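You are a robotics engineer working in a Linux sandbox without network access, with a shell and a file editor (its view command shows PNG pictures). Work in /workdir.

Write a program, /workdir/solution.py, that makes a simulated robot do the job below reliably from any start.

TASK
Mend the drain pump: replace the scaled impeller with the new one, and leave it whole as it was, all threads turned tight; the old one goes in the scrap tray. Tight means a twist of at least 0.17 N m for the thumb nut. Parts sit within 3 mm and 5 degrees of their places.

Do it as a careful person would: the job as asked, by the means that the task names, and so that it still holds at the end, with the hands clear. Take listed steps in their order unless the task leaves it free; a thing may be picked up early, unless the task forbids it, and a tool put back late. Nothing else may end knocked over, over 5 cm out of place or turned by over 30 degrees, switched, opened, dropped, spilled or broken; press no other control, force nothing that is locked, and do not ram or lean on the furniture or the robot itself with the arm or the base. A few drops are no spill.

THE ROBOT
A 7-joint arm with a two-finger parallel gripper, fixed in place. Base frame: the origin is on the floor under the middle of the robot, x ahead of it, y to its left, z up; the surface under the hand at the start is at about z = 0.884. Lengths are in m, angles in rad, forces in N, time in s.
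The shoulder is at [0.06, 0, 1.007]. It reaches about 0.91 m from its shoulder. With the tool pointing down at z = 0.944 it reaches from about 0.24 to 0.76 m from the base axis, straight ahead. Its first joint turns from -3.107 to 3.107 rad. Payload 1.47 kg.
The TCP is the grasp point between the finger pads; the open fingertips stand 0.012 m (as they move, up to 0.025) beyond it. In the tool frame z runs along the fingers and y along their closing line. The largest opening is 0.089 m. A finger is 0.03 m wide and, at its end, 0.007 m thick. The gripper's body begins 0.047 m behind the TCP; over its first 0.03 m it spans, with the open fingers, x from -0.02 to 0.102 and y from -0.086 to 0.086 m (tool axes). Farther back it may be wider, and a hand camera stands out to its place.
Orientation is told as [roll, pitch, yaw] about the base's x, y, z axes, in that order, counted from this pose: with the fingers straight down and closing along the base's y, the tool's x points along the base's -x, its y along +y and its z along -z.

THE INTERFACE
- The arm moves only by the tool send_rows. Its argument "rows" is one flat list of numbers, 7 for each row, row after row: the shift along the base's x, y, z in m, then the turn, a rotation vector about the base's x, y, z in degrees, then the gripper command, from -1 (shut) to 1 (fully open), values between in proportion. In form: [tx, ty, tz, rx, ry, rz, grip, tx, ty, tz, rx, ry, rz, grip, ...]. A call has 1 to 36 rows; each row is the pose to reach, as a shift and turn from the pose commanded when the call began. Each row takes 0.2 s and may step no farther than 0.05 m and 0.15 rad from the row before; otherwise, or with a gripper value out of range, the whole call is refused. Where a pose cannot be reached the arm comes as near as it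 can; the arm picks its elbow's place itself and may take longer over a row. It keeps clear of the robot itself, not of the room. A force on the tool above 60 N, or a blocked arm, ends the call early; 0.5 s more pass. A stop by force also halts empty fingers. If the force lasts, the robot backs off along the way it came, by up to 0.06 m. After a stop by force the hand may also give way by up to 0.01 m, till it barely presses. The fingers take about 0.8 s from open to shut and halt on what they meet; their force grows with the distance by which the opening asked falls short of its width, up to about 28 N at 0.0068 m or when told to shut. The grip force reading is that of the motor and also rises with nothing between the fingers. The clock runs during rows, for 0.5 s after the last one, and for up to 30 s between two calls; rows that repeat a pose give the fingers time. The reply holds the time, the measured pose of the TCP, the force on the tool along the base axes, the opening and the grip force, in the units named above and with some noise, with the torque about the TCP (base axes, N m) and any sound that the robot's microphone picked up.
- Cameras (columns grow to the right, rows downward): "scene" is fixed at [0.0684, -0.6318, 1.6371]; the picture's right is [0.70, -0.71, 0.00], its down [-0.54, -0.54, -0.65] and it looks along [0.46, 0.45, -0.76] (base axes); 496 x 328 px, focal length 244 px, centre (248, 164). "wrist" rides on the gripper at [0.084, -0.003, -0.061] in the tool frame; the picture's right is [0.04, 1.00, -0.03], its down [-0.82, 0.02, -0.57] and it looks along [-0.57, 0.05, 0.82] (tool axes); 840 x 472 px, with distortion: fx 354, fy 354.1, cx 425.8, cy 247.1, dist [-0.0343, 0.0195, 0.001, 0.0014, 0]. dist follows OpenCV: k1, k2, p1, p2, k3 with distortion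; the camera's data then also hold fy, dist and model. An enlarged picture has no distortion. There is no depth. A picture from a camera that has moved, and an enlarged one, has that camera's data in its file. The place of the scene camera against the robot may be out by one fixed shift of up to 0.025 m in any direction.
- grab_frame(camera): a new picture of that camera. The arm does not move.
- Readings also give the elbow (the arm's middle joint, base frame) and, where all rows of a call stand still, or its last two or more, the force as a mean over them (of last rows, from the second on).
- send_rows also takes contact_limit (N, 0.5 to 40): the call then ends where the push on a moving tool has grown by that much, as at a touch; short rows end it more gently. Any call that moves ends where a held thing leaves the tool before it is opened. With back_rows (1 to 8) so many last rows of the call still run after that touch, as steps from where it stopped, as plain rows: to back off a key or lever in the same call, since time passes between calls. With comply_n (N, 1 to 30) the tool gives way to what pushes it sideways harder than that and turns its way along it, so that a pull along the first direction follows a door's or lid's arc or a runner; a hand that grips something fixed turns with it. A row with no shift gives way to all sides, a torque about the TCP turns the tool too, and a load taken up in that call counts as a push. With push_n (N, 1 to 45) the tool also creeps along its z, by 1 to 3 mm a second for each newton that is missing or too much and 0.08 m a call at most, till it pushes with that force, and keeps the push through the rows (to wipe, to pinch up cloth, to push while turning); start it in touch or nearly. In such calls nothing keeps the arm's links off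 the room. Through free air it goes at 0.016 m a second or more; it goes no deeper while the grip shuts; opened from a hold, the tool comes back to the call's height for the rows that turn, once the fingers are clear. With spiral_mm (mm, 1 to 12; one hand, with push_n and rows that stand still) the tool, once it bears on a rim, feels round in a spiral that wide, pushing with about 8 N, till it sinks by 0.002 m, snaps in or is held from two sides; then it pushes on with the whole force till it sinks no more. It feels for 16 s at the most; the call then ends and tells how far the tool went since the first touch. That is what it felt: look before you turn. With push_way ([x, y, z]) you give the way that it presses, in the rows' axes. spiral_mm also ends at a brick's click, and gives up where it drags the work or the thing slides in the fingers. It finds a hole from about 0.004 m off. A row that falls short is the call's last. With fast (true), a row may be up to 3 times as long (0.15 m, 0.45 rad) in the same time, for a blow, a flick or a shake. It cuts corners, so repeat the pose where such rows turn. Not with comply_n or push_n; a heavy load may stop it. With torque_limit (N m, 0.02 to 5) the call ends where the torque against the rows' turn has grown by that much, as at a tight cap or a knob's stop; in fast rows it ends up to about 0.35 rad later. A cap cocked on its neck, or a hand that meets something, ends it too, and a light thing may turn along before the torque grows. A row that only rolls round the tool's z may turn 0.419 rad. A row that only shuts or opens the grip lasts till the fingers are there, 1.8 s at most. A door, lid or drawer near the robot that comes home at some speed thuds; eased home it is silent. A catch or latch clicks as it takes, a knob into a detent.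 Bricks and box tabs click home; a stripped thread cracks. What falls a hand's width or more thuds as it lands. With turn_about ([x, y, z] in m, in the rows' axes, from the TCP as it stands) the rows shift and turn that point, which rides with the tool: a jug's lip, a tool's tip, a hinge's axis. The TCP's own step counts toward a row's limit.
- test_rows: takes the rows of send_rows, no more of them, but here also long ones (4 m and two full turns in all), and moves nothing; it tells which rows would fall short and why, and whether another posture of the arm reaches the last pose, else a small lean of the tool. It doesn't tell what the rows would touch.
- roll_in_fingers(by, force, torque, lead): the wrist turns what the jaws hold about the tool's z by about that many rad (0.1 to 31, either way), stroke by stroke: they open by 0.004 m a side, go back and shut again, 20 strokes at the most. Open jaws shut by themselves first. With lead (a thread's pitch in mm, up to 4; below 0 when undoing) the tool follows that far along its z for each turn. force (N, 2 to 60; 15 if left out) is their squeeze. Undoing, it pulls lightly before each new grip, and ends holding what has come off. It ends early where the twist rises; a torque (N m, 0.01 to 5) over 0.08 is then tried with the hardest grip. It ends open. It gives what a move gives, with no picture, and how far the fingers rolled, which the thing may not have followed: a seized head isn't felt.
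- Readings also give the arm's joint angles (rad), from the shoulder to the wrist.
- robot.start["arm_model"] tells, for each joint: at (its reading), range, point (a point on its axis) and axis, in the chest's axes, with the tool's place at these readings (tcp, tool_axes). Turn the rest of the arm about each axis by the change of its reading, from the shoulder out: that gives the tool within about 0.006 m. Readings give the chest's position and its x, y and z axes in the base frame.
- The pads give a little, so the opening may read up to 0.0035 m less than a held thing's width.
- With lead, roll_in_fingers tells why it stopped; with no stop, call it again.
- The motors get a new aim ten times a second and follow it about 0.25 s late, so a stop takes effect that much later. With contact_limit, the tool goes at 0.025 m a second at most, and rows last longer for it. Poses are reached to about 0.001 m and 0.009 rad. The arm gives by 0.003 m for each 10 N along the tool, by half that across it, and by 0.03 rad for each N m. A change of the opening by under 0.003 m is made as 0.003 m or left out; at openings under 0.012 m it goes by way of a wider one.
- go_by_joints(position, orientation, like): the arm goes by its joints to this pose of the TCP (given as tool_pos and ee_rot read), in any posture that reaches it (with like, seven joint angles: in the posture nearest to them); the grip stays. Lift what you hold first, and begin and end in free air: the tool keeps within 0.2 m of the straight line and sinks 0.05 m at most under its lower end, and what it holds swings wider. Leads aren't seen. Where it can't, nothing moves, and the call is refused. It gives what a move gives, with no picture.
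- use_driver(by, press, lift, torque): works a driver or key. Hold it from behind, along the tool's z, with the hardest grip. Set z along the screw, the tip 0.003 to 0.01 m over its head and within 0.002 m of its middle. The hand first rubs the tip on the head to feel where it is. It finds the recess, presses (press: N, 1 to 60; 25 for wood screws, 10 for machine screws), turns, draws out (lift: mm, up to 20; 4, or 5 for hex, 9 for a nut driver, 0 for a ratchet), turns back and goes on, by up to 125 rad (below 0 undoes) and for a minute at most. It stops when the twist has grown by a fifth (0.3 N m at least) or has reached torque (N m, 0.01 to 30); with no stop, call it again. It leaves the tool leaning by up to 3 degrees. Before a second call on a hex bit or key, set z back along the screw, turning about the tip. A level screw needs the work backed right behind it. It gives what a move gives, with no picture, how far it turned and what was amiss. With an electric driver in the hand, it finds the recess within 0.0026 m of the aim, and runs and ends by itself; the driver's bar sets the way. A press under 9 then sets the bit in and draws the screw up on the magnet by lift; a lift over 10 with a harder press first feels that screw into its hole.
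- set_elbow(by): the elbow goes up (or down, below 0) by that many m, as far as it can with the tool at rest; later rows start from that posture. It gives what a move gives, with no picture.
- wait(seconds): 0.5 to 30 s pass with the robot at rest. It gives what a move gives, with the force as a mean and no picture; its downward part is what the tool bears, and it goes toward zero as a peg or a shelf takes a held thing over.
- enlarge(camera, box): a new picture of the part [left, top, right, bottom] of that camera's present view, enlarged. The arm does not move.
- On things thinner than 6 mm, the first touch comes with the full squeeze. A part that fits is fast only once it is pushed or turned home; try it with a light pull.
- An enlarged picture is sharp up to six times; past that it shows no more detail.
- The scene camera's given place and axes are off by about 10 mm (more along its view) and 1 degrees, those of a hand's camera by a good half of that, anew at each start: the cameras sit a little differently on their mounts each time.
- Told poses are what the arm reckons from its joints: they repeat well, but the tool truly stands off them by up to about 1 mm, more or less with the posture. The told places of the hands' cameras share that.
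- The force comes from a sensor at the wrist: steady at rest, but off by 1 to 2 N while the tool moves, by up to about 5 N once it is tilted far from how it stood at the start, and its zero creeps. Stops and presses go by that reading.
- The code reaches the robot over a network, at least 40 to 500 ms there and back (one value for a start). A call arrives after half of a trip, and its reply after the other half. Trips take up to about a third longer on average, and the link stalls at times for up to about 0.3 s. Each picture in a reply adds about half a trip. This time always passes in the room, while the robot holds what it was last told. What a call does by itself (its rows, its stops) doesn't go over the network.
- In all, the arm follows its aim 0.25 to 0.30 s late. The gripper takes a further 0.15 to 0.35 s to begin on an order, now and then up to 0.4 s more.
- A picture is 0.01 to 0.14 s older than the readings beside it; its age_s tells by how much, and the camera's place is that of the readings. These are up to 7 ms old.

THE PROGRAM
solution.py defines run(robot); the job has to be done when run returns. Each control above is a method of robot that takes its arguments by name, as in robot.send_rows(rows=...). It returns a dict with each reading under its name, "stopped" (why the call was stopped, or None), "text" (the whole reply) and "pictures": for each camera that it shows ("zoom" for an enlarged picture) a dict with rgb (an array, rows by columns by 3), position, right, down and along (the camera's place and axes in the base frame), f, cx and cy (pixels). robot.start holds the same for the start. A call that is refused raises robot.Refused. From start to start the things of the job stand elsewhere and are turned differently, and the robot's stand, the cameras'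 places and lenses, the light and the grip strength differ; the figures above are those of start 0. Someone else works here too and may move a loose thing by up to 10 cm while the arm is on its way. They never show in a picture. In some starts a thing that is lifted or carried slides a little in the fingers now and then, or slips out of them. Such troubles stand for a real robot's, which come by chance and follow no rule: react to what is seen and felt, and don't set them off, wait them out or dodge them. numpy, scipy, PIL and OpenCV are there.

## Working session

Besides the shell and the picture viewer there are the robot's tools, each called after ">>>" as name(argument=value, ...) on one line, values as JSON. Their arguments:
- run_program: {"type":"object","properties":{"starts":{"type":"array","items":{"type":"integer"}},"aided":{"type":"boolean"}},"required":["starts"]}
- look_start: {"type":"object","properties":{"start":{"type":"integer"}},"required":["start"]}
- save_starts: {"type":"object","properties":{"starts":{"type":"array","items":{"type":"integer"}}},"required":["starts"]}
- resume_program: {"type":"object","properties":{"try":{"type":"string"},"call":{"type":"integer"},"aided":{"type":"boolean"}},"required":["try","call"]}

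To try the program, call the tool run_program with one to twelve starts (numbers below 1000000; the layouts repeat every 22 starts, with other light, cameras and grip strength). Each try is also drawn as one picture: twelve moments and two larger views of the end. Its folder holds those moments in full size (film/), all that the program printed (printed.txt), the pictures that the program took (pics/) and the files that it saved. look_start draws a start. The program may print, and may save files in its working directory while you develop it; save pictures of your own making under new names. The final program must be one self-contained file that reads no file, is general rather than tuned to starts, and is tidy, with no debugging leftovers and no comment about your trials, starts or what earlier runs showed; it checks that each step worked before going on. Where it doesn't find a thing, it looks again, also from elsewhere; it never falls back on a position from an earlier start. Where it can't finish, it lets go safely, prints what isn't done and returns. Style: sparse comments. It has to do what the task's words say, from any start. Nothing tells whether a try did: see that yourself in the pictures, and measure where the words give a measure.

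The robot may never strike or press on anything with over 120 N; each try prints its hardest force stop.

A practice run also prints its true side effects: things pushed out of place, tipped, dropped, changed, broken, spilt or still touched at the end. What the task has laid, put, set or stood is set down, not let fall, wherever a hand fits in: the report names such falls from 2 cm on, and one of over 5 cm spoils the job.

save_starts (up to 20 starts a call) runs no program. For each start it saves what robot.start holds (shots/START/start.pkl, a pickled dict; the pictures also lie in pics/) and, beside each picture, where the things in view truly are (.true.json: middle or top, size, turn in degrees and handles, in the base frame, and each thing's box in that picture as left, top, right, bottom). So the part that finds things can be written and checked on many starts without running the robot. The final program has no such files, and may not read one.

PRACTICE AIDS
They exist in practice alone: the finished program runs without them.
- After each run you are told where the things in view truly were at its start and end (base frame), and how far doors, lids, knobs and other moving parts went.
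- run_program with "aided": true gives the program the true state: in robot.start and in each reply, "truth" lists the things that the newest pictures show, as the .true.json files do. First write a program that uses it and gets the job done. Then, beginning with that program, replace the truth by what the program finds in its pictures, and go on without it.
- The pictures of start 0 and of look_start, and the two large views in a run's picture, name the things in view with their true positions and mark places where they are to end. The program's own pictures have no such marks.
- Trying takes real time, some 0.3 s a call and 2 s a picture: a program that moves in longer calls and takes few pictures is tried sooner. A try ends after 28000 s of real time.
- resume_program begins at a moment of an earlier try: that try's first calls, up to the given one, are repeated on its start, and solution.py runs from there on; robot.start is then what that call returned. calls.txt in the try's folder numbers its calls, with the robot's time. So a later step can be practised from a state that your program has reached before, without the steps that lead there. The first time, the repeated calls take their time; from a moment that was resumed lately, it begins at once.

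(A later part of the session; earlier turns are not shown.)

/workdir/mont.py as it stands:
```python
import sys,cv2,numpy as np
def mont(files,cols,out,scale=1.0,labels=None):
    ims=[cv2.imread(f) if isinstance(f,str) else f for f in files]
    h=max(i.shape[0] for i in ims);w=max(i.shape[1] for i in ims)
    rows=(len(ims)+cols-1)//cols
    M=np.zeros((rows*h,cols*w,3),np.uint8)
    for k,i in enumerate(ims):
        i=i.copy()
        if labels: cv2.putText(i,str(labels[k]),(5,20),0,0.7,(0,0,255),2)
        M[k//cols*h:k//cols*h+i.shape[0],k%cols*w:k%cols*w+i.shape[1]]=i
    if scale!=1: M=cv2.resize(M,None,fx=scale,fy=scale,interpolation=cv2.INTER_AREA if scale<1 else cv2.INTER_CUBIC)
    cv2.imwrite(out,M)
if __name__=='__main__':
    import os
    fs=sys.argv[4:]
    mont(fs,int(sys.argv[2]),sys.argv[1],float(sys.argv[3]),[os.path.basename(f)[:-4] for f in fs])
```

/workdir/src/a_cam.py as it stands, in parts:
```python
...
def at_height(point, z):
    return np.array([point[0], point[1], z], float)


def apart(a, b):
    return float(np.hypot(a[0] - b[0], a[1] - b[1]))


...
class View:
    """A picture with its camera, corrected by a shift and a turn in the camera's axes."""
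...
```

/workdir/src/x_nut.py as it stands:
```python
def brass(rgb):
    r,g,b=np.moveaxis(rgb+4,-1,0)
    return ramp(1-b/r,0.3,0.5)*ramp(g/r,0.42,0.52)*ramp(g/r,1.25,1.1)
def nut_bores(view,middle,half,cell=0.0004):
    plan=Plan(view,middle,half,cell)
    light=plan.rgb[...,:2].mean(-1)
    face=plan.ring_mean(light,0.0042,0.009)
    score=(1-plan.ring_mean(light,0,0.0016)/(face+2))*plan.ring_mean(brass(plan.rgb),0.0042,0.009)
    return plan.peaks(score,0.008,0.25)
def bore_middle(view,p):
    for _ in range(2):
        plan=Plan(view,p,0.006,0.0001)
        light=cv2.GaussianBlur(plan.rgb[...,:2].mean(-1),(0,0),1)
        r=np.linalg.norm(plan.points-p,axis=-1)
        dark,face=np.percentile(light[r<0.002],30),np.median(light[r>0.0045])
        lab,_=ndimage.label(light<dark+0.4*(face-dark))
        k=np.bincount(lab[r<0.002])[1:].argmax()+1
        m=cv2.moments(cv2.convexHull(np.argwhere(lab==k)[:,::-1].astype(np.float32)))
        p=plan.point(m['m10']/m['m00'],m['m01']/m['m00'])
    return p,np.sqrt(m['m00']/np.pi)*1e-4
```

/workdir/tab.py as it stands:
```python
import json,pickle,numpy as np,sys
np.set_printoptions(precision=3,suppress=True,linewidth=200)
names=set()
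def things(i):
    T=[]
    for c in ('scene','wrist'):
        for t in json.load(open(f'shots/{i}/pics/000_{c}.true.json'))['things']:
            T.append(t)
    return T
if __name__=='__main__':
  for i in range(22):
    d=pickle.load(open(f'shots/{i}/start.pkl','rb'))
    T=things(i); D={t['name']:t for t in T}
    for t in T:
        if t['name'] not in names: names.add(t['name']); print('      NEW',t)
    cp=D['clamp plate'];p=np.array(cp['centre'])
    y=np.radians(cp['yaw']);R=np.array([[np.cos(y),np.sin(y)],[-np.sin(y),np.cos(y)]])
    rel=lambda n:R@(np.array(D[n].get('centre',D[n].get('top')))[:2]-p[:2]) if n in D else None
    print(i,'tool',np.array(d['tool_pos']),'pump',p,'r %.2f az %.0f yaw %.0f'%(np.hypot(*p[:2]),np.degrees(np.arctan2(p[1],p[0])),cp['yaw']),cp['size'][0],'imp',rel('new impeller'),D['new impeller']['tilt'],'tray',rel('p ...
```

```bash
cd /workdir; for s in 0 9 21 6 14 20; do echo == $s; grep -h -E "CAL|SCALE|DROP|REFUS|out of" runs/007_start$s/log.txt | cut -c1-170; done
```

```text
== 0
CAL [-0.001  -0.0231  0.0604 -0.0072  0.0458  0.2941] [ -9.9789 -10.3506 -49.8199   8.1226  -5.0623 -49.3284   8.964   13.5641 -57.1621] 34.81574943492085
CAL [ 0.0011  0.0057  0.0187 -0.0078  0.0436  0.2923] [ -9.9131 -10.1879   0.8277   8.1327  -4.836    1.2902   8.973   13.7249  -6.4798] 34.86057647489523
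SCALE 0.8757785928275121 0.9002100120174976 [0.893, 0.912] [0.938, 0.997] [[ 0.4451 -0.4452  1.0043]
DROP nut 0.015705018338619023 0.007730624597726554
DROP nut 0.015705018338619023 0.007427870379368984
DROP nut 0.015705018338619023 0.007533917481174823
DROP plate 0.0065 -0.0013601329742947144
DROP housing 0.035906922305928 0.02763340441882678
DROP cap 0.0025 -0.005665169135049775
DROP old 0.017 0.008831368977534004
== 9
CAL [-0.0085  0.0001  0.0006 -0.0035  0.0076  0.0003] [ 0.0141  0.0199 -1.0914  0.1027 -0.5471 -1.6891 -0.4092  0.0518 -1.8142] 0.40170428500952515
CAL [-0.0084  0.0011 -0.0007 -0.0035  0.0075  0.0003] [ 0.017   0.0199  0.5996  0.1039 -0.547   0.001  -0.4071  0.0504 -0.1249] 0.4034853276732262
SCALE 1.0285027146461663 0.8998569521110136 [0.897, 0.916] [0.944, 1.006] [[ 0.704  -0.068   1.0131]
DROP nut 0.01914131107953874 0.016543096688970138
DROP nut 0.01914131107953874 0.016743047888986395
DROP nut 0.01914131107953874 0.08445536866044367
DROP plate 0.0065 0.08195641715051338
#120 t300 park  {'fast': True} p 708.7 3.1 1052.1 r -0.012 -0.029 1.11 F -0.4 0.1 0.1 Tz 0.00 o 0.0 g21 q -0.0 2.02 out of reach, approached as far as the arm can: row 3 
DROP housing 0.04216861130049282 0.034656417150513374
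#126 t319 park   p 737.8 46.8 992.6 r -0.016 -0.030 1.11 F -0.2 0.3 -0.3 Tz -0.01 o 38.0 g0 q -0.0 2.09 out of reach, approached as far as the arm can: row 1 (row 1: the 
DROP cap 0.0025 0.0375536849771817
#171 t387 park  {'fast': True} p 691.7 -200.8 1027.2 r -0.014 -0.026 0.73 F -0.4 0.3 -0.4 Tz 0.00 o 0.0 g23 q -0.2 2.07 out of reach, approached as far as the arm can: ro
DROP old 0.017 0.00905305080956531
#175 t406 park   p 706.2 -272.7 933.5 r -0.016 -0.028 0.73 F -0.4 0.6 -0.3 Tz -0.01 o 22.0 g0 q -0.1 1.98 out of reach, approached as far as the arm can: row 3 (row 3: th
#177 t408 park   p 705.2 -272.2 935.7 r -0.016 -0.028 0.73 F -0.3 0.6 0.1 Tz 0.00 o 22.0 g0 q -0.1 1.98 out of reach, approached as far as the arm can: row 1 (row 1: the 
== 21
CAL [0.0058 0.0191 0.0145 0.0075 0.0318 0.1833] [-11.8563  -1.5725  31.1019   4.8738 -10.1493  28.8635  13.1889   5.1635  20.2388] 35.86532440282692
CAL [0.0054 0.0135 0.0242 0.0073 0.0318 0.183 ] [-11.8559  -1.5705  19.9032   4.8577 -10.1398  17.6644  13.1787   5.1576   9.0388] 35.865168293626944
SCALE 0.6654205732946415 0.9237417783442762 [0.88, 0.898] [0.924, 0.982] [[ 0.5221 -0.4436  1.0074]
DROP nut 0.010971962899129434 0.0024584656550569184
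DROP nut 0.010971962899129434 0.0033583192555937114
DROP nut 0.010971962899129434 0.0032582826556821765
DROP plate 0.0065 -0.001941729544292392
DROP housing 0.027282243505080305 0.01955827045570757
DROP cap 0.0025 -0.005041680744406252
#174 t363 park  {'fast': True} p 493.6 -506.7 1006.4 r -0.004 0.002 0.70 F -0.1 0.0 -0.5 Tz -0.01 o 0.0 g23 q -0.0 1.57 out of reach, approached as far as the arm can: ro
#176 t365 park  {'contact_limit': 2} p 491.5 -511.5 1001.1 r -0.003 0.000 0.70 F 0.0 0.0 0.5 Tz -0.01 o 0.0 g23 q -0.0 1.57 out of reach, approached as far as the arm can
DROP old 0.017 0.07735833145564153
#177 t366 park   p 491.0 -510.5 1003.3 r -0.003 0.000 0.70 F -0.3 0.2 0.1 Tz 0.01 o 22.0 g0 q -0.0 1.57 out of reach, approached as far as the arm can: row 2 (row 2: the 
== 6
#12 t11   {'fast': True} p 509.5 -452.2 1062.4 r 0.005 0.000 -2.66 F -0.1 -0.1 0.3 Tz 0.00 o 88.7 g0 q 0.2 -1.23 out of reach, approached as far as the arm can: row 5 (ro
CAL [ 0.0073 -0.0564  0.1402  0.0084  0.0114  0.0604] [  -9.4059    8.0828 -113.2264   -5.1672  -11.7248 -115.4661   14.0142   -6.5003 -124.9638] 34.7425215266663
CAL [0.0039 0.004  0.0418 0.0056 0.0096 0.0671] [ -9.4898   8.1251   2.6303  -4.9248 -11.7606   0.4502  14.1189  -6.2405  -9.1129] 34.974954894561286
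SCALE 0.6854785378366443 0.9293957265336692 [0.898, 0.918] [0.946, 1.007] [[ 0.4945 -0.4959  1.0151]
#22 t21   {'fast': True} p 502.9 -492.1 1014.0 r 0.105 0.054 1.86 F -0.2 0.0 0.2 Tz 0.01 o 31.3 g0 q -0.2 0.44 out of reach, approached as far as the arm can: row 6 (row 
#24 t24    p 493.9 -493.3 1000.0 r 0.101 0.056 1.43 F -1.2 -2.8 0.7 Tz 0.65 o 37.7 g17 q -0.2 0.85 out of reach, approached as far as the arm can: row 3 (row 3: the arm i
#25 t25    p 492.0 -493.1 1000.0 r 0.103 0.058 1.37 F -2.2 -2.6 2.1 Tz 0.80 o 38.0 g18 q -0.2 0.91 out of reach, approached as far as the arm can: row 2 (row 2: the arm i
#26 t27    p 493.8 -490.6 999.4 r 0.093 0.063 1.23 F 2.9 -4.6 1.3 Tz 0.08 o 30.7 g0 q -0.2 1.06 out of reach, approached as far as the arm can: row 2 (row 2: the arm is s
#27 t28    p 490.2 -490.2 999.3 r 0.089 0.066 1.10 F -1.0 -4.8 2.7 Tz 0.25 o 32.5 g5 q -0.1 1.18 out of reach, approached as far as the arm can: row 2 (row 2: the arm is 
#28 t30    p 484.7 -490.3 999.2 r 0.085 0.070 0.90 F -5.6 -5.0 4.7 Tz 0.28 o 33.1 g6 q -0.1 1.38 out of reach, approached as far as the arm can: row 2 (row 2: the arm is 
#29 t31    p 482.0 -490.4 999.1 r 0.084 0.072 0.77 F -6.6 -8.6 6.4 Tz 0.44 o 33.6 g7 q -0.1 1.50 out of reach, approached as far as the arm can: row 2 (row 2: the arm is 
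#30 t32    p 483.7 -483.8 999.2 r 0.079 0.059 0.49 F -5.4 -0.7 7.7 Tz 0.22 o 32.8 g5 q -0.1 1.78 out of reach, approached as far as the arm can: row 2 (row 2: the arm is 
#31 t34    p 484.0 -484.8 999.2 r 0.078 0.054 0.49 F -0.4 -7.7 8.4 Tz 0.11 o 29.9 g21 q -0.1 1.78 out of reach, approached as far as the arm can: row 1 (row 1: the arm is
#32 t34    p 483.7 -485.9 999.3 r 0.075 0.058 0.49 F -6.5 -1.9 5.5 Tz 0.05 o 24.4 g28 q -0.1 1.78 out of reach, approached as far as the arm can: row 1 (row 1: the arm is
DROP nut 0.011423267101324495 0.05643916567626461
DROP nut 0.011423267101324495 0.003560195087942253
DROP nut 0.011423267101324495 0.0029609154170174845
#95 t196 park  {'fast': True} p 601.9 -350.4 1017.3 r 0.061 0.014 0.15 F 0.3 -0.6 -0.2 Tz 0.00 o 0.0 g22 q -0.1 2.40 out of reach, approached as far as the arm can: row 6
DROP plate 0.0065 -0.0019479576949600341
#101 t211 park   p 626.2 -326.7 1002.4 r 0.060 0.014 0.14 F 0.2 -0.7 0.1 Tz 0.00 o 45.5 g0 q -0.0 2.47 out of reach, approached as far as the arm can: row 2 (row 2: the a
#121 t233 park  {'fast': True} p 488.0 -471.9 1032.0 r 0.061 0.014 0.95 F -0.2 -0.3 0.6 Tz -0.01 o 0.0 g22 q 0.0 1.36 out of reach, approached as far as the arm can: row 
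#123 t235 park  {'contact_limit': 2} p 497.3 -470.1 1024.6 r 0.056 0.014 0.96 F -0.3 -0.4 0.2 Tz -0.01 o 0.0 g22 q 0.0 1.37 out of reach, approached as far as the arm can
DROP housing 0.028104620051302414 0.09524491008155489
#124 t237 park   p 496.3 -469.5 1027.0 r 0.056 0.014 0.96 F 0.2 -0.1 0.5 Tz 0.00 o 38.0 g0 q 0.0 1.37 out of reach, approached as far as the arm can: row 2 (row 2: the ar
#146 t260 park  {'fast': True} p 525.8 -453.3 1007.4 r 0.054 0.016 0.74 F 0.1 -0.3 0.4 Tz 0.00 o 0.0 g23 q -0.1 1.62 out of reach, approached as far as the arm can: row 2
#148 t264 park  {'contact_limit': 2} p 546.7 -440.7 991.5 r 0.052 0.014 0.74 F 0.2 -0.2 0.5 Tz 0.01 o 0.0 g23 q -0.0 1.67 out of reach, approached as far as the arm can: 
DROP cap 0.0025 0.06213964276234729
#149 t265 park   p 546.0 -439.9 994.7 r 0.052 0.014 0.74 F 0.3 -0.2 0.4 Tz 0.00 o 22.0 g0 q -0.0 1.67 out of reach, approached as far as the arm can: row 2 (row 2: the ar
#151 t267 park   p 544.9 -439.3 998.9 r 0.051 0.014 0.74 F 0.1 -0.1 0.3 Tz 0.00 o 22.0 g0 q -0.0 1.67 out of reach, approached as far as the arm can: row 1 (row 1: the ar
#171 t290 park  {'fast': True} p 372.7 -570.1 1013.1 r 0.047 0.009 -0.14 F 0.0 -0.2 0.2 Tz 0.00 o 0.0 g23 q -0.1 2.19 out of reach, approached as far as the arm can: row 
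DROP old 0.017 0.008931839035145717
#175 t303 park   p 328.4 -613.3 968.7 r 0.042 0.010 -0.14 F 0.4 -0.1 0.2 Tz 0.00 o 22.0 g0 q -0.0 2.12 out of reach, approached as far as the arm can: row 3 (row 3: the a
#177 t304 park   p 326.4 -611.0 978.5 r 0.042 0.003 -0.14 F 0.2 -0.1 0.4 Tz 0.01 o 22.0 g0 q 0.0 2.12 out of reach, approached as far as the arm can: row 1 (row 1: the ar
== 14
CAL [-0.004   0.008  -0.0127 -0.0042  0.0095  0.0072] [ 1.4009 -0.897  16.1594 -0.0309  1.1227 12.1747 -1.3109  0.3859 15.7414] 6.258644692971078
CAL [-0.0042  0.0025 -0.0027 -0.0036  0.0097  0.0071] [ 1.4059 -0.8759  4.7035 -0.0212  1.1213  0.7235 -1.2833  0.4005  4.3034] 6.271128469683861
SCALE 0.9861586754963002 0.8923377083580726 [0.892, 0.91] [0.936, 0.993] [[ 0.5444 -0.4259  1.0042]
DROP nut 0.018188570198666754 0.018662291641927453
DROP nut 0.018188570198666754 0.019262291641927498
DROP nut 0.018188570198666754 0.009762303841926334
DROP plate 0.0065 0.006762389241797284
DROP housing 0.04043250569534831 0.032962389241797285
DROP cap 0.0025 -0.000537610758202689
#173 t315 park  {'fast': True} p 471.9 -518.6 1015.2 r -0.003 -0.002 0.42 F -0.2 -0.1 0.2 Tz 0.01 o 0.0 g23 q -0.2 1.79 out of reach, approached as far as the arm can: ro
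#176 t326 park  {'contact_limit': 2} p 454.4 -566.6 946.9 r -0.004 0.000 0.42 F -0.1 -0.3 0.0 Tz 0.01 o 0.0 g23 q -0.0 1.76 out of reach, approached as far as the arm can
DROP old 0.017 0.0545624868416672
#177 t328 park   p 453.8 -565.6 952.0 r -0.005 0.000 0.42 F 0.0 -0.3 -0.1 Tz 0.01 o 22.0 g0 q -0.0 1.76 out of reach, approached as far as the arm can: row 2 (row 2: the 
#179 t328 park   p 453.5 -565.0 955.1 r -0.005 -0.002 0.42 F 0.0 -0.1 0.1 Tz 0.00 o 22.0 g0 q -0.0 1.76 out of reach, approached as far as the arm can: row 1 (row 1: the 
== 20
#12 t12   {'fast': True} p 532.1 -432.9 1055.5 r 0.003 -0.002 -2.66 F -0.1 -0.1 0.2 Tz 0.00 o 88.9 g0 q 0.3 -1.18 out of reach, approached as far as the arm can: row 5 (r
CAL [-0.0016 -0.0089  0.0051  0.0042 -0.0048  0.0132] [  1.958   -1.1311 -15.1151   0.6139   0.5217 -20.3371  -1.1221  -0.3985 -15.0759] 6.37885618630516
#18 t17   {'fast': True} p 527.2 -469.7 1016.3 r 0.005 -0.004 -2.52 F 0.1 -0.2 0.5 Tz 0.00 o 8.1 g0 q 0.2 -1.37 out of reach, approached as far as the arm can: row 4 (row
CAL [-0.001  -0.0014 -0.0088  0.0047 -0.0046  0.0125] [ 1.9849 -1.107   0.4958  0.5747  0.5686 -4.743  -1.1483 -0.4231  0.5349] 6.3891098824643455
SCALE 1.0722244888413484 0.884455679113584 [0.89, 0.909] [0.937, 0.999] [[ 0.542  -0.4801  1.006 ]
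#21 t21    p 529.7 -470.3 1009.8 r 0.001 -0.004 -2.52 F 0.1 -0.1 0.3 Tz 0.00 o 8.1 g0 q 0.2 -1.37 out of reach, approached as far as the arm can: row 1 (row 1: the arm is
#22 t23   {'fast': True} p 530.3 -470.8 1011.6 r 0.009 0.003 3.08 F -0.2 -0.2 0.3 Tz 0.00 o 30.7 g0 q 0.1 -0.70 out of reach, approached as far as the arm can: row 3 (row
#23 t24   {'contact_limit': 5} p 532.1 -471.9 1007.5 r 0.009 0.003 3.08 F -0.2 -0.2 0.0 Tz 0.00 o 30.7 g0 q 0.1 -0.70 out of reach, approached as far as the arm can: row 
#24 t26    p 530.6 -470.2 1006.0 r 0.006 0.005 1.54 F -0.4 0.1 0.6 Tz 0.00 o 30.7 g0 q -0.0 0.81 out of reach, approached as far as the arm can: row 6 (row 6: the arm is 
#31 t73    p 530.6 -469.6 1005.3 r 0.003 0.003 0.03 F 0.1 -0.4 0.3 Tz 0.00 o 0.0 g22 q -0.1 2.31 out of reach, approached as far as the arm can: row 1 (row 1: the arm is 
#32 t74    p 530.2 -469.5 1006.8 r 0.001 0.003 0.03 F 0.0 0.1 0.2 Tz 0.00 o 0.0 g22 q -0.1 2.31 out of reach, approached as far as the arm can: row 1 (row 1: the arm is s
DROP nut 0.020125050998930336 0.01224443068633363
DROP nut 0.020125050998930336 0.044945406671856314
DROP nut 0.020125050998930336 0.10388385439291237
DROP plate 0.0065 0.04538151207411456
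#120 t266 park  {'fast': True} p 553.2 -432.8 1044.8 r -0.031 -0.045 0.83 F 0.2 0.5 0.0 Tz 0.01 o 0.0 g22 q 0.0 1.59 out of reach, approached as far as the arm can: row 2
DROP housing 0.04396120404249528 0.03628073311104674
#127 t287 park   p 629.3 -400.0 959.8 r -0.033 -0.045 0.83 F -0.2 0.0 0.0 Tz 0.00 o 38.0 g0 q -0.0 1.68 out of reach, approached as far as the arm can: row 1 (row 1: the 
DROP cap 0.0025 0.04092802231807513
DROP old 0.017 0.009507267721501012
```

```bash
cd /workdir && cat runs/007_start*/log.txt | grep -o "(row [0-9]*: .*" | sed 's/row [0-9]*//; s/[0-9.]\+/N/g' | sort | uniq -c; sed -n 1,30p runs/007_start20/log.txt | cut -c1-200 | grep -v -E "enlarge|grab"; cat > lib.py <<'E'
import pickle,glob,cv2,numpy as np
from mont import mont
np.set_printoptions(precision=4,suppress=True,linewidth=200)
def load(f):
    d=pickle.load(open(f,'rb')); d['pic']['rgb']=cv2.imdecode(d['pic']['rgb'],1); d['f']=f; return d
def loadall(run,pred=lambda d:True):
    out=[]
    for f in sorted(glob.glob(f'runs/{run}/v*.pkl')):
        d=pickle.load(open(f,'rb'))
        if pred(d): d['pic']['rgb']=cv2.imdecode(d['pic']['rgb'],1); d['f']=f; out.append(d)
    return out
def img(d): return cv2.rotate(d['pic']['rgb'][...,::-1].copy(),cv2.ROTATE_180)
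def show(ds,cols,scale,out='view/a.png'): mont([img(d) for d in ds],cols,out,scale,[d['f'][5:-4].replace('start','')+' '+d['tag'] for d in ds])
E
python3 -c "
from lib import *
ds=[]
for s in (0,14,20): ds+=[d for d in loadall(f'007_start{s}',lambda d:d['pic']['n']<18 and 'dist' not in d['pic'])]
show(ds,5,0.42)
"
```

```text
      2 (: the arm is stretched; short by N m and N
      5 (: the arm is stretched; short by N m and N 
      2 (: the arm is stretched; short by N m and N  stops so far: N, the hardest at N N
      9 (: the arm is stretched; short by N m and N r
     12 (: the arm is stretched; short by N m and N r stops so far: N, the hardest at N N
      1 (: the arm is stretched; short by N m and N ra stops so far: N, the hardest at N N
     14 (: the arm is stretched; short by N m and N stops so far: N, the hardest at N N
#1 t2  go_by_joints  p 345.3 -305.0 1170.5 r -0.002 0.003 -0.42 F 0.4 0.5 0.3 Tz 0.00 o 88.9 g0 q 0.0 2.74
#3 t4   {'fast': True} p 454.2 -435.5 1105.2 r 0.004 0.002 -0.28 F -0.2 -0.1 0.5 Tz 0.00 o 88.9 g0 q 0.0 2.59
#6 t7   {'fast': True} p 497.3 -477.6 1029.7 r 0.004 -0.002 1.05 F 0.0 0.1 -0.1 Tz 0.00 o 88.9 g0 q 0.2 1.30
#9 t10   {'fast': True} p 497.5 -437.7 1065.7 r 0.000 0.005 2.39 F -0.1 -0.1 0.3 Tz 0.00 o 88.9 g0 q 0.4 0.07
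#12 t12   {'fast': True} p 532.1 -432.9 1055.5 r 0.003 -0.002 -2.66 F -0.1 -0.1 0.2 Tz 0.00 o 88.9 g0 q 0.3 -1.18 out of reach, approached as far as the arm can: row 5 (row 5: the arm is stretched; sh
#15 t14   {'fast': True} p 517.1 -464.5 1030.1 r 0.002 -0.003 -1.27 F -0.1 0.0 0.2 Tz 0.00 o 88.9 g0 q 0.4 -2.62
CAL [-0.0016 -0.0089  0.0051  0.0042 -0.0048  0.0132] [  1.958   -1.1311 -15.1151   0.6139   0.5217 -20.3371  -1.1221  -0.3985 -15.0759] 6.37885618630516
#18 t17   {'fast': True} p 527.2 -469.7 1016.3 r 0.005 -0.004 -2.52 F 0.1 -0.2 0.5 Tz 0.00 o 8.1 g0 q 0.2 -1.37 out of reach, approached as far as the arm can: row 4 (row 4: the arm is stretched; shor
#19 t19   {'contact_limit': 3} p 530.9 -472.3 1006.0 r 0.005 -0.004 -2.52 F -0.3 0.5 1.1 Tz 0.01 o 7.5 g0 q 0.3 -1.36 stopped in row 9: the force on the tool changed by as much as was asked; the comma
#20 t20    p 530.8 -472.2 1006.0 r 0.005 -0.002 -2.52 F 0.4 0.0 2.7 Tz 0.00 o 8.1 g0 q 0.3 -1.36
CAL [-0.001  -0.0014 -0.0088  0.0047 -0.0046  0.0125] [ 1.9849 -1.107   0.4958  0.5747  0.5686 -4.743  -1.1483 -0.4231  0.5349] 6.3891098824643455
SCALE 1.0722244888413484 0.884455679113584 [0.89, 0.909] [0.937, 0.999] [[ 0.542  -0.4801  1.006 ]
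 [ 0.5226 -0.4134  1.0018]
 [ 0.4739 -0.4624  1.006 ]]
#21 t21    p 529.7 -470.3 1009.8 r 0.001 -0.004 -2.52 F 0.1 -0.1 0.3 Tz 0.00 o 8.1 g0 q 0.2 -1.37 out of reach, approached as far as the arm can: row 1 (row 1: the arm is stretched; short by 0.008 m a
#22 t23   {'fast': True} p 530.3 -470.8 1011.6 r 0.009 0.003 3.08 F -0.2 -0.2 0.3 Tz 0.00 o 30.7 g0 q 0.1 -0.70 out of reach, approached as far as the arm can: row 3 (row 3: the arm is stretched; shor
#23 t24   {'contact_limit': 5} p 532.1 -471.9 1007.5 r 0.009 0.003 3.08 F -0.2 -0.2 0.0 Tz 0.00 o 30.7 g0 q 0.1 -0.70 out of reach, approached as far as the arm can: row 2 (row 2: the arm is stretched
#24 t26    p 530.6 -470.2 1006.0 r 0.006 0.005 1.54 F -0.4 0.1 0.6 Tz 0.00 o 30.7 g0 q -0.0 0.81 out of reach, approached as far as the arm can: row 6 (row 6: the arm is stretched; short by 0.002 m an
#25 t32    p 530.3 -470.2 1006.0 r 0.007 0.005 -1.25 F 0.1 -0.1 0.3 Tz 0.00 o 0.0 g23 q 0.4 -2.61
```

View /workdir/view/a.png

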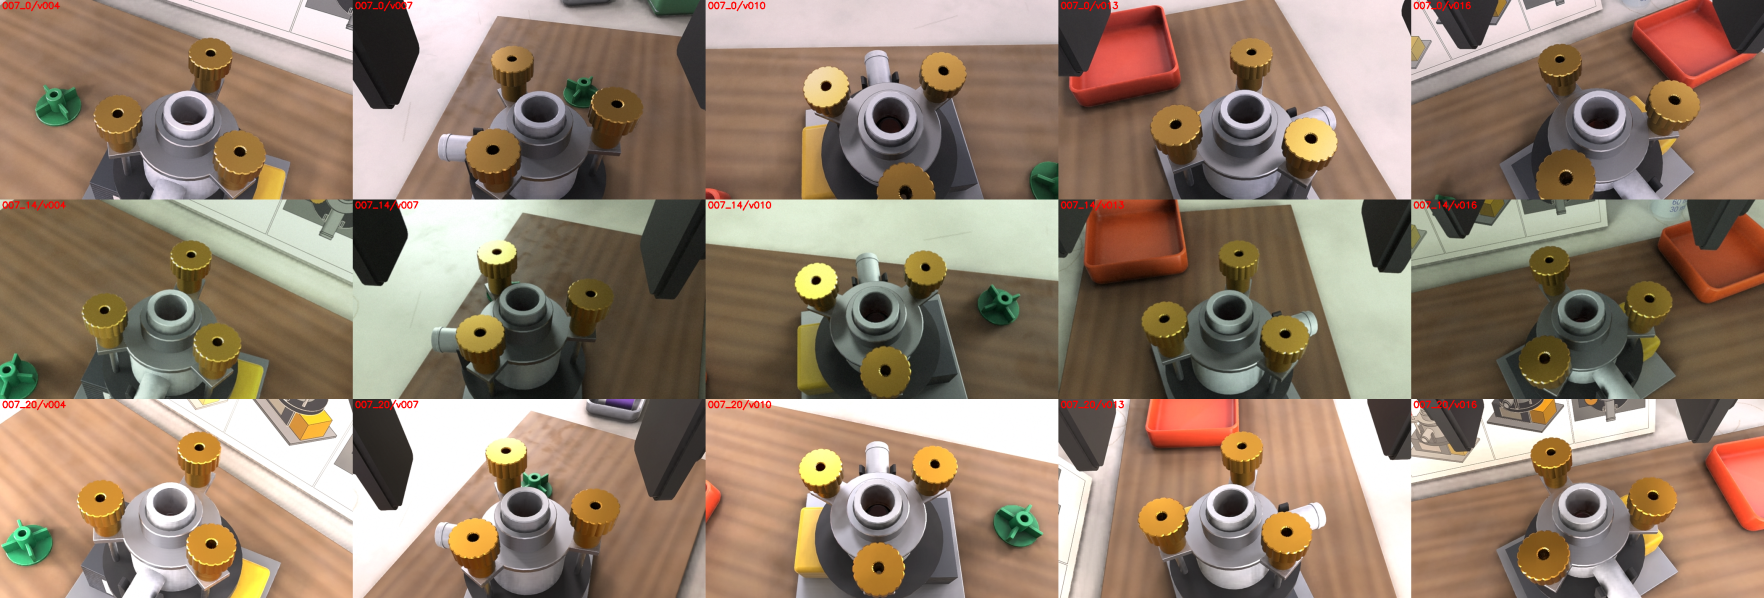

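```bash
cd /workdir && python3 - <<'E'
from tab import *
for i in range(22):
    D={t['name']:t for t in things(i)}
    cp=D['clamp plate'];y=np.radians(cp['yaw']+90);f=np.array([np.cos(y),np.sin(y)]);p=np.array(cp['centre'][:2]);S=np.array([0.06,0])
    d=lambda q:round(float(np.hypot(*(np.array(q[:2])-S))),3)
    print((i,d(p+0.03*f),d(D['pump scrap']['top']),d(D['new impeller']['centre']),round(np.degrees(y-np.arctan2(*(p-S)[::-1])))),end=' ')
print()
exec(open('src/a_cam.py').read());exec(open('src/x_nut.py').read())
from lib import *
for s in (0,14,20,6,21):
    for d in loadall(f'007_start{s}',lambda d:d['pic']['n']<18 and 'dist' not in d['pic']):
        N=np.array([at_height(t['centre'],t['foot_top_z'][1]) for t in d['truth'] if t['name']=='thumb nut'])
        print(s,[(round(a,2),round(min(apart(p,n) for n in N)*1e3)) for a,p in nut_bores(View(d['pic']),N.mean(0),0.07)[:5]])
E
sed -n '22,90p' runs/007_start9/log.txt | cut -c1-130 | grep -v -E "enlarge|grab"
```

```text
(0, 0.588, 0.657, 0.579, 10) (1, 0.661, 0.716, 0.662, -4) (2, 0.592, 0.691, 0.621, 2) (3, 0.662, 0.673, 0.575, -25) (4, 0.607, 0.628, 0.583, -5) (5, 0.649, 0.71, 0.66, 7) (6, 0.67, 0.67, 0.534, -16) (7, 0.612, 0.703, 0.589, -3) (8, 0.584, 0.585, 0.58, -14) (9, 0.647, 0.703, 0.612, -6) (10, 0.595, 0.655, 0.677, 3) (11, 0.65, 0.701, 0.501, 25) (12, 0.654, 0.666, 0.671, -9) (13, 0.628, 0.665, 0.481, 7) (14, 0.645, 0.715, 0.56, 14) (15, 0.67, 0.629, 0.544, -13) (16, 0.615, 0.661, 0.579, 12) (17, 0.607, 0.617, 0.457, 1) (18, 0.61, 0.693, 0.609, 5) (19, 0.635, 0.709, 0.659, 23) (20, 0.677, 0.654, 0.63, 1) (21, 0.65, 0.743, 0.58, 12) 
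0 [(0.93, 8), (0.93, 6), (0.92, 10), (0.44, 28), (0.33, 13)]
0 [(0.98, 5), (0.98, 11), (0.97, 6), (0.44, 27), (0.42, 16)]
0 [(0.98, 9), (0.89, 11), (0.43, 21), (0.43, 9), (0.36, 22)]
0 [(0.98, 7), (0.96, 3), (0.91, 9), (0.49, 18), (0.48, 13)]
0 [(0.96, 12), (0.95, 5), (0.9, 12), (0.45, 9), (0.42, 19)]
14 [(0.94, 2), (0.93, 5), (0.91, 4), (0.44, 18), (0.32, 16)]
14 [(0.99, 4), (0.97, 1), (0.47, 12), (0.45, 23), (0.43, 14)]
14 [(0.98, 2), (0.94, 5), (0.85, 4), (0.5, 13), (0.44, 16)]
14 [(0.98, 2), (0.97, 4), (0.95, 2), (0.41, 23), (0.41, 14)]
14 [(0.97, 4), (0.95, 3), (0.88, 6), (0.4, 13), (0.31, 21)]
20 [(0.93, 3), (0.92, 5), (0.88, 3), (0.35, 14), (0.32, 15)]
20 [(0.98, 1), (0.96, 3), (0.44, 12), (0.36, 14), (0.35, 24)]
20 [(0.96, 3), (0.89, 2), (0.77, 2), (0.44, 13), (0.4, 14)]
20 [(0.96, 2), (0.95, 3), (0.94, 1), (0.41, 23), (0.34, 14)]
20 [(0.92, 3), (0.91, 3), (0.79, 3), (0.36, 13), (0.27, 16)]
6 [(0.94, 11), (0.92, 12), (0.91, 10), (0.33, 19), (0.26, 14)]
6 [(0.98, 10), (0.97, 11), (0.71, 14), (0.41, 8), (0.38, 17)]
6 [(0.98, 10), (0.91, 8), (0.43, 5), (0.38, 10), (0.27, 79)]
6 [(0.98, 11), (0.97, 11), (0.95, 13), (0.4, 11), (0.39, 5)]
6 [(0.95, 9), (0.95, 11), (0.93, 11), (0.58, 64), (0.44, 47)]
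21 [(0.94, 11), (0.94, 15), (0.93, 11), (0.41, 18), (0.29, 2)]
21 [(0.98, 11), (0.97, 16), (0.93, 21), (0.44, 14), (0.32, 6)]
21 [(0.98, 13), (0.92, 6), (0.51, 5), (0.49, 10), (0.41, 10)]
21 [(0.97, 12), (0.96, 11), (0.96, 17), (0.5, 5), (0.46, 5)]
21 [(0.97, 12), (0.96, 12), (0.9, 6), (0.39, 3), (0.36, 23)]
CAL [-0.0084  0.0011 -0.0007 -0.0035  0.0075  0.0003] [ 0.017   0.0199  0.5996  0.1039 -0.547   0.001  -0.4071  0.0504 -0.1249] 0.
SCALE 1.0285027146461663 0.8998569521110136 [0.897, 0.916] [0.944, 1.006] [[ 0.704  -0.068   1.0131]
 [ 0.6541 -0.0235  1.0135]
 [ 0.6406 -0.0889  1.0124]]
#21 t27    p 703.6 -67.9 1027.8 r 0.000 0.000 -3.06 F -0.8 -0.1 0.0 Tz 0.00 o 8.7 g0 q 0.3 -0.10
#22 t30   {'fast': True} p 704.0 -67.6 1028.2 r 0.000 0.000 0.42 F -0.7 -0.1 -0.1 Tz 0.00 o 30.8 g0 q -0.1 2.59
#23 t32   {'contact_limit': 5} p 704.0 -67.6 1007.9 r -0.001 0.000 0.42 F -0.4 -0.2 -0.3 Tz 0.01 o 30.8 g0 q -0.1 2.59
#24 t37    p 704.0 -67.6 1008.4 r 0.004 -0.004 -0.62 F 0.6 -0.2 1.6 Tz 0.02 o 23.9 g28 q 0.7 -2.44
#25 t45    p 704.3 -67.8 1008.0 r 0.004 -0.004 -0.61 F -0.2 -0.1 -0.2 Tz 0.03 o 23.9 g28 q 0.7 -2.44
#26 t53    p 704.2 -67.9 1008.8 r 0.000 0.000 -0.62 F 0.2 0.3 2.2 Tz -0.01 o 23.9 g28 q 0.7 -2.44
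#27 t62    p 703.9 -67.9 1008.3 r 0.002 -0.003 -0.62 F -0.1 0.3 2.1 Tz -0.02 o 23.6 g28 q 0.7 -2.45
#28 t70    p 704.2 -68.1 1008.9 r 0.003 0.000 -0.62 F 0.8 0.5 2.1 Tz -0.02 o 23.9 g28 q 0.7 -2.45
#29 t78    p 704.3 -67.8 1008.0 r 0.003 0.004 -0.62 F -0.5 -0.2 -0.5 Tz -0.01 o 23.9 g29 q 0.7 -2.44
#30 t84    p 703.9 -67.8 1008.2 r -0.002 0.002 0.67 F -0.4 -0.4 -0.1 Tz 0.00 o 23.9 g28 q -0.0 2.37
#31 t85    p 703.9 -68.1 1010.9 r -0.002 0.002 0.67 M -0.6 -0.1 -0.8 Tz -0.01 o 23.9 g28 q -0.0 2.37
#32 t87    p 701.5 -67.4 1046.9 r -0.002 0.002 0.67 F -0.5 0.0 -0.6 Tz 0.00 o 23.9 g28 q -0.0 2.37
#34 t91 park  {'fast': True} p 567.7 -161.8 927.1 r 0.000 0.000 0.25 F -0.4 -0.2 -0.8 Tz -0.01 o 23.9 g28 q -0.1 2.56
#36 t94 park  {'contact_limit': 2} p 568.3 -162.0 916.4 r 0.002 0.000 0.25 F -1.0 0.1 0.1 Tz 0.00 o 23.9 g28 q -0.1 2.56 stopped i
DROP nut 0.01914131107953874 0.016543096688970138
#37 t96 park   p 568.1 -162.0 956.2 r 0.002 0.000 0.25 F -0.4 -0.3 -0.5 Tz -0.01 o 34.0 g0 q -0.1 2.56
#39 t98 park   p 567.6 -162.2 1027.7 r 0.002 0.002 0.25 F -0.5 -0.1 -0.7 Tz -0.01 o 34.0 g0 q -0.1 2.56
#40 t99   {'fast': True} p 653.8 -24.0 1028.2 r 0.002 0.004 0.36 F -0.2 -0.5 -0.4 Tz 0.00 o 31.2 g0 q -0.0 2.74
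#41 t101   {'contact_limit': 5} p 653.9 -23.6 1007.3 r 0.003 0.002 0.36 F -0.5 -0.2 -0.6 Tz 0.00 o 31.2 g0 q -0.0 2.73
#42 t106    p 653.7 -23.3 1008.5 r 0.003 0.000 -0.54 F -1.1 0.3 -0.3 Tz 0.02 o 25.6 g28 q 0.8 -2.44
#43 t115    p 654.1 -23.4 1008.8 r -0.002 -0.004 -0.54 F -0.8 -0.4 1.8 Tz -0.03 o 25.6 g28 q 0.7 -2.45
#44 t123    p 654.5 -23.6 1008.7 r 0.000 0.002 -0.54 F -0.6 -0.6 2.3 Tz 0.00 o 25.3 g28 q 0.8 -2.44
#45 t132    p 653.8 -23.4 1009.5 r 0.000 -0.002 -0.54 F -0.4 -0.4 2.0 Tz -0.03 o 23.9 g28 q 0.8 -2.44
#46 t140    p 654.3 -23.4 1008.6 r 0.004 0.000 -0.54 F -0.7 -0.3 2.2 Tz -0.02 o 23.9 g28 q 0.7 -2.45
#47 t148    p 653.7 -23.4 1008.6 r 0.000 -0.002 -0.54 F -0.9 -0.6 2.2 Tz -0.01 o 23.9 g28 q 0.7 -2.45
#48 t153    p 654.3 -24.0 1008.3 r 0.002 0.000 0.75 F -1.2 0.1 0.1 Tz -0.01 o 23.9 g28 q 0.0 2.35
#49 t155    p 654.3 -24.2 1011.0 r 0.002 0.000 0.74 M -0.7 -0.1 -0.7 Tz -0.01 o 23.9 g28 q 0.0 2.36
#50 t157    p 654.0 -23.8 1048.2 r 0.002 0.000 0.74 F -0.8 -0.1 -0.7 Tz -0.01 o 23.9 g28 q -0.0 2.36
#52 t160 park  {'fast': True} p 560.2 -222.3 927.2 r 0.000 -0.002 0.16 F -0.6 -0.4 -0.4 Tz 0.00 o 23.9 g28 q -0.2 2.52
#54 t164 park  {'contact_limit': 2} p 560.5 -221.9 916.6 r 0.000 0.000 0.16 F -0.5 0.1 0.5 Tz 0.00 o 23.9 g28 q -0.2 2.52 stopped 
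DROP nut 0.01914131107953874 0.016743047888986395
#55 t165 park   p 560.2 -222.0 955.6 r 0.000 0.000 0.16 F -0.6 0.0 -0.6 Tz 0.00 o 34.0 g0 q -0.2 2.52
#57 t167 park   p 560.4 -222.0 1028.0 r 0.000 0.000 0.16 F -0.5 -0.4 -0.6 Tz 0.00 o 34.0 g0 q -0.2 2.53
#58 t169   {'fast': True} p 640.4 -89.6 1028.2 r 0.000 0.001 0.22 F -0.6 -0.4 0.1 Tz 0.00 o 31.2 g0 q -0.1 2.73
#59 t171   {'contact_limit': 5} p 640.2 -89.1 1008.0 r 0.002 0.000 0.23 F -0.7 -0.1 -0.1 Tz 0.00 o 31.2 g0 q -0.1 2.73
#60 t176    p 640.2 -89.1 1008.7 r 0.002 0.002 -0.68 F -1.3 -0.2 2.3 Tz 0.03 o 23.9 g28 q 0.6 -2.47
#61 t184    p 640.4 -88.8 1009.2 r 0.002 -0.004 -0.68 F -0.4 -0.3 2.9 Tz -0.01 o 23.9 g28 q 0.6 -2.46
#62 t192    p 640.7 -88.8 1008.5 r 0.000 0.000 -0.68 F -1.2 0.3 2.5 Tz -0.02 o 23.9 g28 q 0.6 -2.47
#63 t200    p 640.7 -88.9 1008.4 r -0.002 -0.003 -0.68 F -0.5 0.3 2.2 Tz -0.03 o 24.3 g28 q 0.6 -2.48
#64 t208    p 641.0 -89.1 1008.2 r -0.004 0.000 -0.67 F -0.7 0.5 -0.2 Tz 0.00 o 25.3 g28 q 0.6 -2.47
#65 t216    p 640.6 -88.8 1008.7 r -0.002 0.000 -0.68 F -0.9 0.0 2.3 Tz -0.01 o 25.6 g28 q 0.6 -2.48
#66 t222    p 640.0 -89.4 1007.9 r 0.000 -0.002 0.61 F -1.7 -0.9 0.3 Tz -0.03 o 25.6 g28 q -0.1 2.35
#67 t223    p 640.0 -89.3 1008.0 r 0.002 0.000 0.61 M -0.4 -0.7 -5.8 Tz -0.02 o 25.6 g28 q -0.1 2.35
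#68 t225    p 640.6 -89.9 1047.3 r 0.000 0.000 0.61 F -0.5 0.2 -10.5 Tz -0.01 o 25.6 g28 q -0.1 2.35
#70 t228 park  {'fast': True} p 622.8 75.0 984.4 r -0.009 -0.031 0.61 F -1.5 -0.7 -5.7 Tz -0.02 o 23.2 g28 q 0.0 2.65 stops so far
#72 t231 park  {'contact_limit': 2} p 623.0 75.0 984.3 r -0.007 -0.031 0.62 F -0.6 0.1 -5.3 Tz 0.00 o 23.2 g28 q 0.0 2.65 stops so
DROP nut 0.01914131107953874 0.08445536866044367
#73 t233 park   p 623.1 74.6 1024.7 r -0.009 -0.033 0.62 F -1.0 0.2 -0.3 Tz -0.01 o 33.6 g0 q 0.0 2.65 stops so far: 1, the hardes
#75 t234 park   p 622.6 74.3 1028.0 r -0.007 -0.031 0.62 F -0.7 0.2 -0.1 Tz -0.01 o 33.6 g0 q 0.0 2.65 stops so far: 1, the hardes
#76 t236 survey<take  {'fast': True} p 665.1 -59.1 1054.0 r -0.008 -0.031 0.84 F -0.5 0.2 0.0 Tz -0.01 o 59.7 g0 q -0.1 2.19 stops
#78 t240 survey<take  {'fast': True} p 626.6 -50.6 1053.6 r -0.012 -0.026 2.94 F -0.8 0.4 0.2 Tz -0.02 o 59.7 g0 q 0.2 0.15 stops 
#80 t242 survey<take  {'fast': True} p 664.9 -58.8 1028.3 r -0.008 -0.030 1.89 F -0.5 0.3 -0.2 Tz 0.00 o 59.7 g0 q 0.1 1.16 stops 
```

>>> save_starts(starts=[42,64,28,50,37,23,25,32])

```text
shots/42: start.pkl, pics/000_scene.true.json, pics/000_wrist.true.json
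shots/64: start.pkl, pics/000_scene.true.json, pics/000_wrist.true.json
shots/28: start.pkl, pics/000_scene.true.json, pics/000_wrist.true.json
shots/50: start.pkl, pics/000_scene.true.json, pics/000_wrist.true.json
shots/37: start.pkl, pics/000_scene.true.json, pics/000_wrist.true.json
shots/23: start.pkl, pics/000_scene.true.json, pics/000_wrist.true.json
shots/25: start.pkl, pics/000_scene.true.json, pics/000_wrist.true.json
shots/32: start.pkl, pics/000_scene.true.json, pics/000_wrist.true.json
```

```bash
cd /workdir && python3 - <<'E'
from tab import *
for i in (20,42,64,6,28,50,15,37,1,23,3,25,10,32):
    D={t['name']:t for t in things(i)}
    cp=D['clamp plate'];y=np.radians(cp['yaw']+90);f=np.array([np.cos(y),np.sin(y)]);p=np.array(cp['centre'][:2]);S=np.array([0.06,0])
    d=lambda q:round(float(np.hypot(*(np.array(q[:2])-S))),3)
    print(i,cp['centre'],cp['yaw'],cp['size'][0],d(p+0.03*f),D['pump scrap']['top'],D['pump scrap']['yaw'],D['new impeller']['centre'],D['new impeller']['tilt'],pickle.load(open(f'shots/{i}/start.pkl','rb'))['tool_pos'])
import glob
rows=[]
for f in glob.glob('shots/*'):
    T=things(f[6:]);D={t['name']:t for t in T}
    N={tuple(t['centre']):t for t in T if t['name']=='thumb nut'}
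    if len(N)<3 or 'new impeller' not in D: continue
    P=np.array(list(N));R=np.hypot(*(P-P.mean(0))[:,:2].T).mean();z0=D['new impeller']['foot_top_z'][0]
    rows.append([R,D['clamp plate']['size'][0],*(np.array(D['pump housing']['foot_top_z'])-z0),*(np.array(D['clamp plate']['foot_top_z'])-z0),min(t['foot_top_z'][0] for t in N.values())-z0,min(t['foot_top_z'][1] for t in N.values())-z0,D['pump housing']['size'][0],D['pump housing']['size'][1],D['new impeller']['size'][0],z0])
A=np.array(rows)*1e3; s=A[:,3]/104
print(s.min(),s.max(),A[:,-1].min(),A[:,-1].max());print((A/s[:,None]).mean(0),(A/s[:,None]).std(0));print([round(np.polyfit(s,A[:,k],1)[0],1) for k in range(A.shape[1])])
E
```

```text
20 [0.518, -0.457, 0.982] -134.0 0.092 0.677 [0.339, -0.592, 0.894] 27.0 [0.586, -0.347, 0.899] 0 [0.3737, -0.1282, 1.2111]
42 [0.518, -0.457, 0.982] -134.0 0.092 0.677 [0.339, -0.592, 0.894] 27.0 [0.586, -0.347, 0.899] 0 [0.3544, -0.2606, 1.2386]
64 [0.518, -0.457, 0.982] -134.0 0.092 0.677 [0.339, -0.592, 0.894] 27.0 [0.586, -0.347, 0.899] 0 [0.3356, -0.2176, 1.2612]
6 [0.49, -0.476, 0.99] -154.0 0.091 0.67 [0.328, -0.614, 0.902] -56.0 [0.434, -0.381, 0.908] 0 [0.4954, -0.1876, 1.1673]
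28 [0.49, -0.476, 0.99] -154.0 0.091 0.67 [0.328, -0.614, 0.902] -56.0 [0.434, -0.381, 0.908] 0 [0.2137, -0.3281, 1.2196]
50 [0.49, -0.476, 0.99] -154.0 0.091 0.67 [0.328, -0.614, 0.902] -56.0 [0.434, -0.381, 0.908] 0 [0.3811, -0.2625, 1.1836]
15 [0.684, -0.146, 0.976] -116.0 0.087 0.67 [0.603, -0.317, 0.892] 57.0 [0.601, -0.054, 0.898] 0 [0.3657, -0.2831, 1.2011]
37 [0.684, -0.146, 0.976] -116.0 0.087 0.67 [0.603, -0.317, 0.892] 57.0 [0.601, -0.054, 0.898] 0 [0.3074, -0.3298, 1.156]
1 [0.32, -0.575, 0.97] -160.0 0.087 0.661 [0.171, -0.707, 0.887] 39.0 [0.458, -0.529, 0.892] 0 [0.3296, -0.2408, 1.1583]
23 [0.32, -0.575, 0.97] -160.0 0.087 0.661 [0.171, -0.707, 0.887] 39.0 [0.458, -0.529, 0.892] 0 [0.2655, -0.3133, 1.1786]
3 [0.36, 0.559, 0.979] -53.0 0.086 0.662 [0.524, 0.488, 0.896] 136.0 [0.213, 0.554, 0.902] 0 [0.1071, 0.3763, 1.2304]
25 [0.36, 0.559, 0.979] -53.0 0.086 0.662 [0.524, 0.488, 0.896] 136.0 [0.213, 0.554, 0.902] 0 [0.4033, 0.0791, 1.2466]
10 [0.622, 0.055, 0.98] -81.0 0.088 0.595 [0.706, -0.108, 0.895] -81.0 [0.719, 0.155, 0.901] 0 [0.3889, -0.0447, 1.198]
32 [0.622, 0.055, 0.98] -81.0 0.088 0.595 [0.706, -0.108, 0.895] -81.0 [0.719, 0.155, 0.901] 0 [0.3182, 0.3363, 1.2067]
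0.9711538461538459 1.048076923076923 879.0 898.0
[ 36.896  87.149  45.182 104.     79.345  96.549  83.088 109.621  52.919  88.208  37.799 879.539] [ 0.246  0.392  0.361  0.     0.436  0.406  0.403  0.614  0.41   0.439  0.352 19.181]
[np.float64(37.1), np.float64(87.6), np.float64(45.0), np.float64(104.0), np.float64(74.4), np.float64(91.0), np.float64(81.1), np.float64(103.0), np.float64(52.2), np.float64(89.7), np.float64(36.9), np.float64(114.0)]
```

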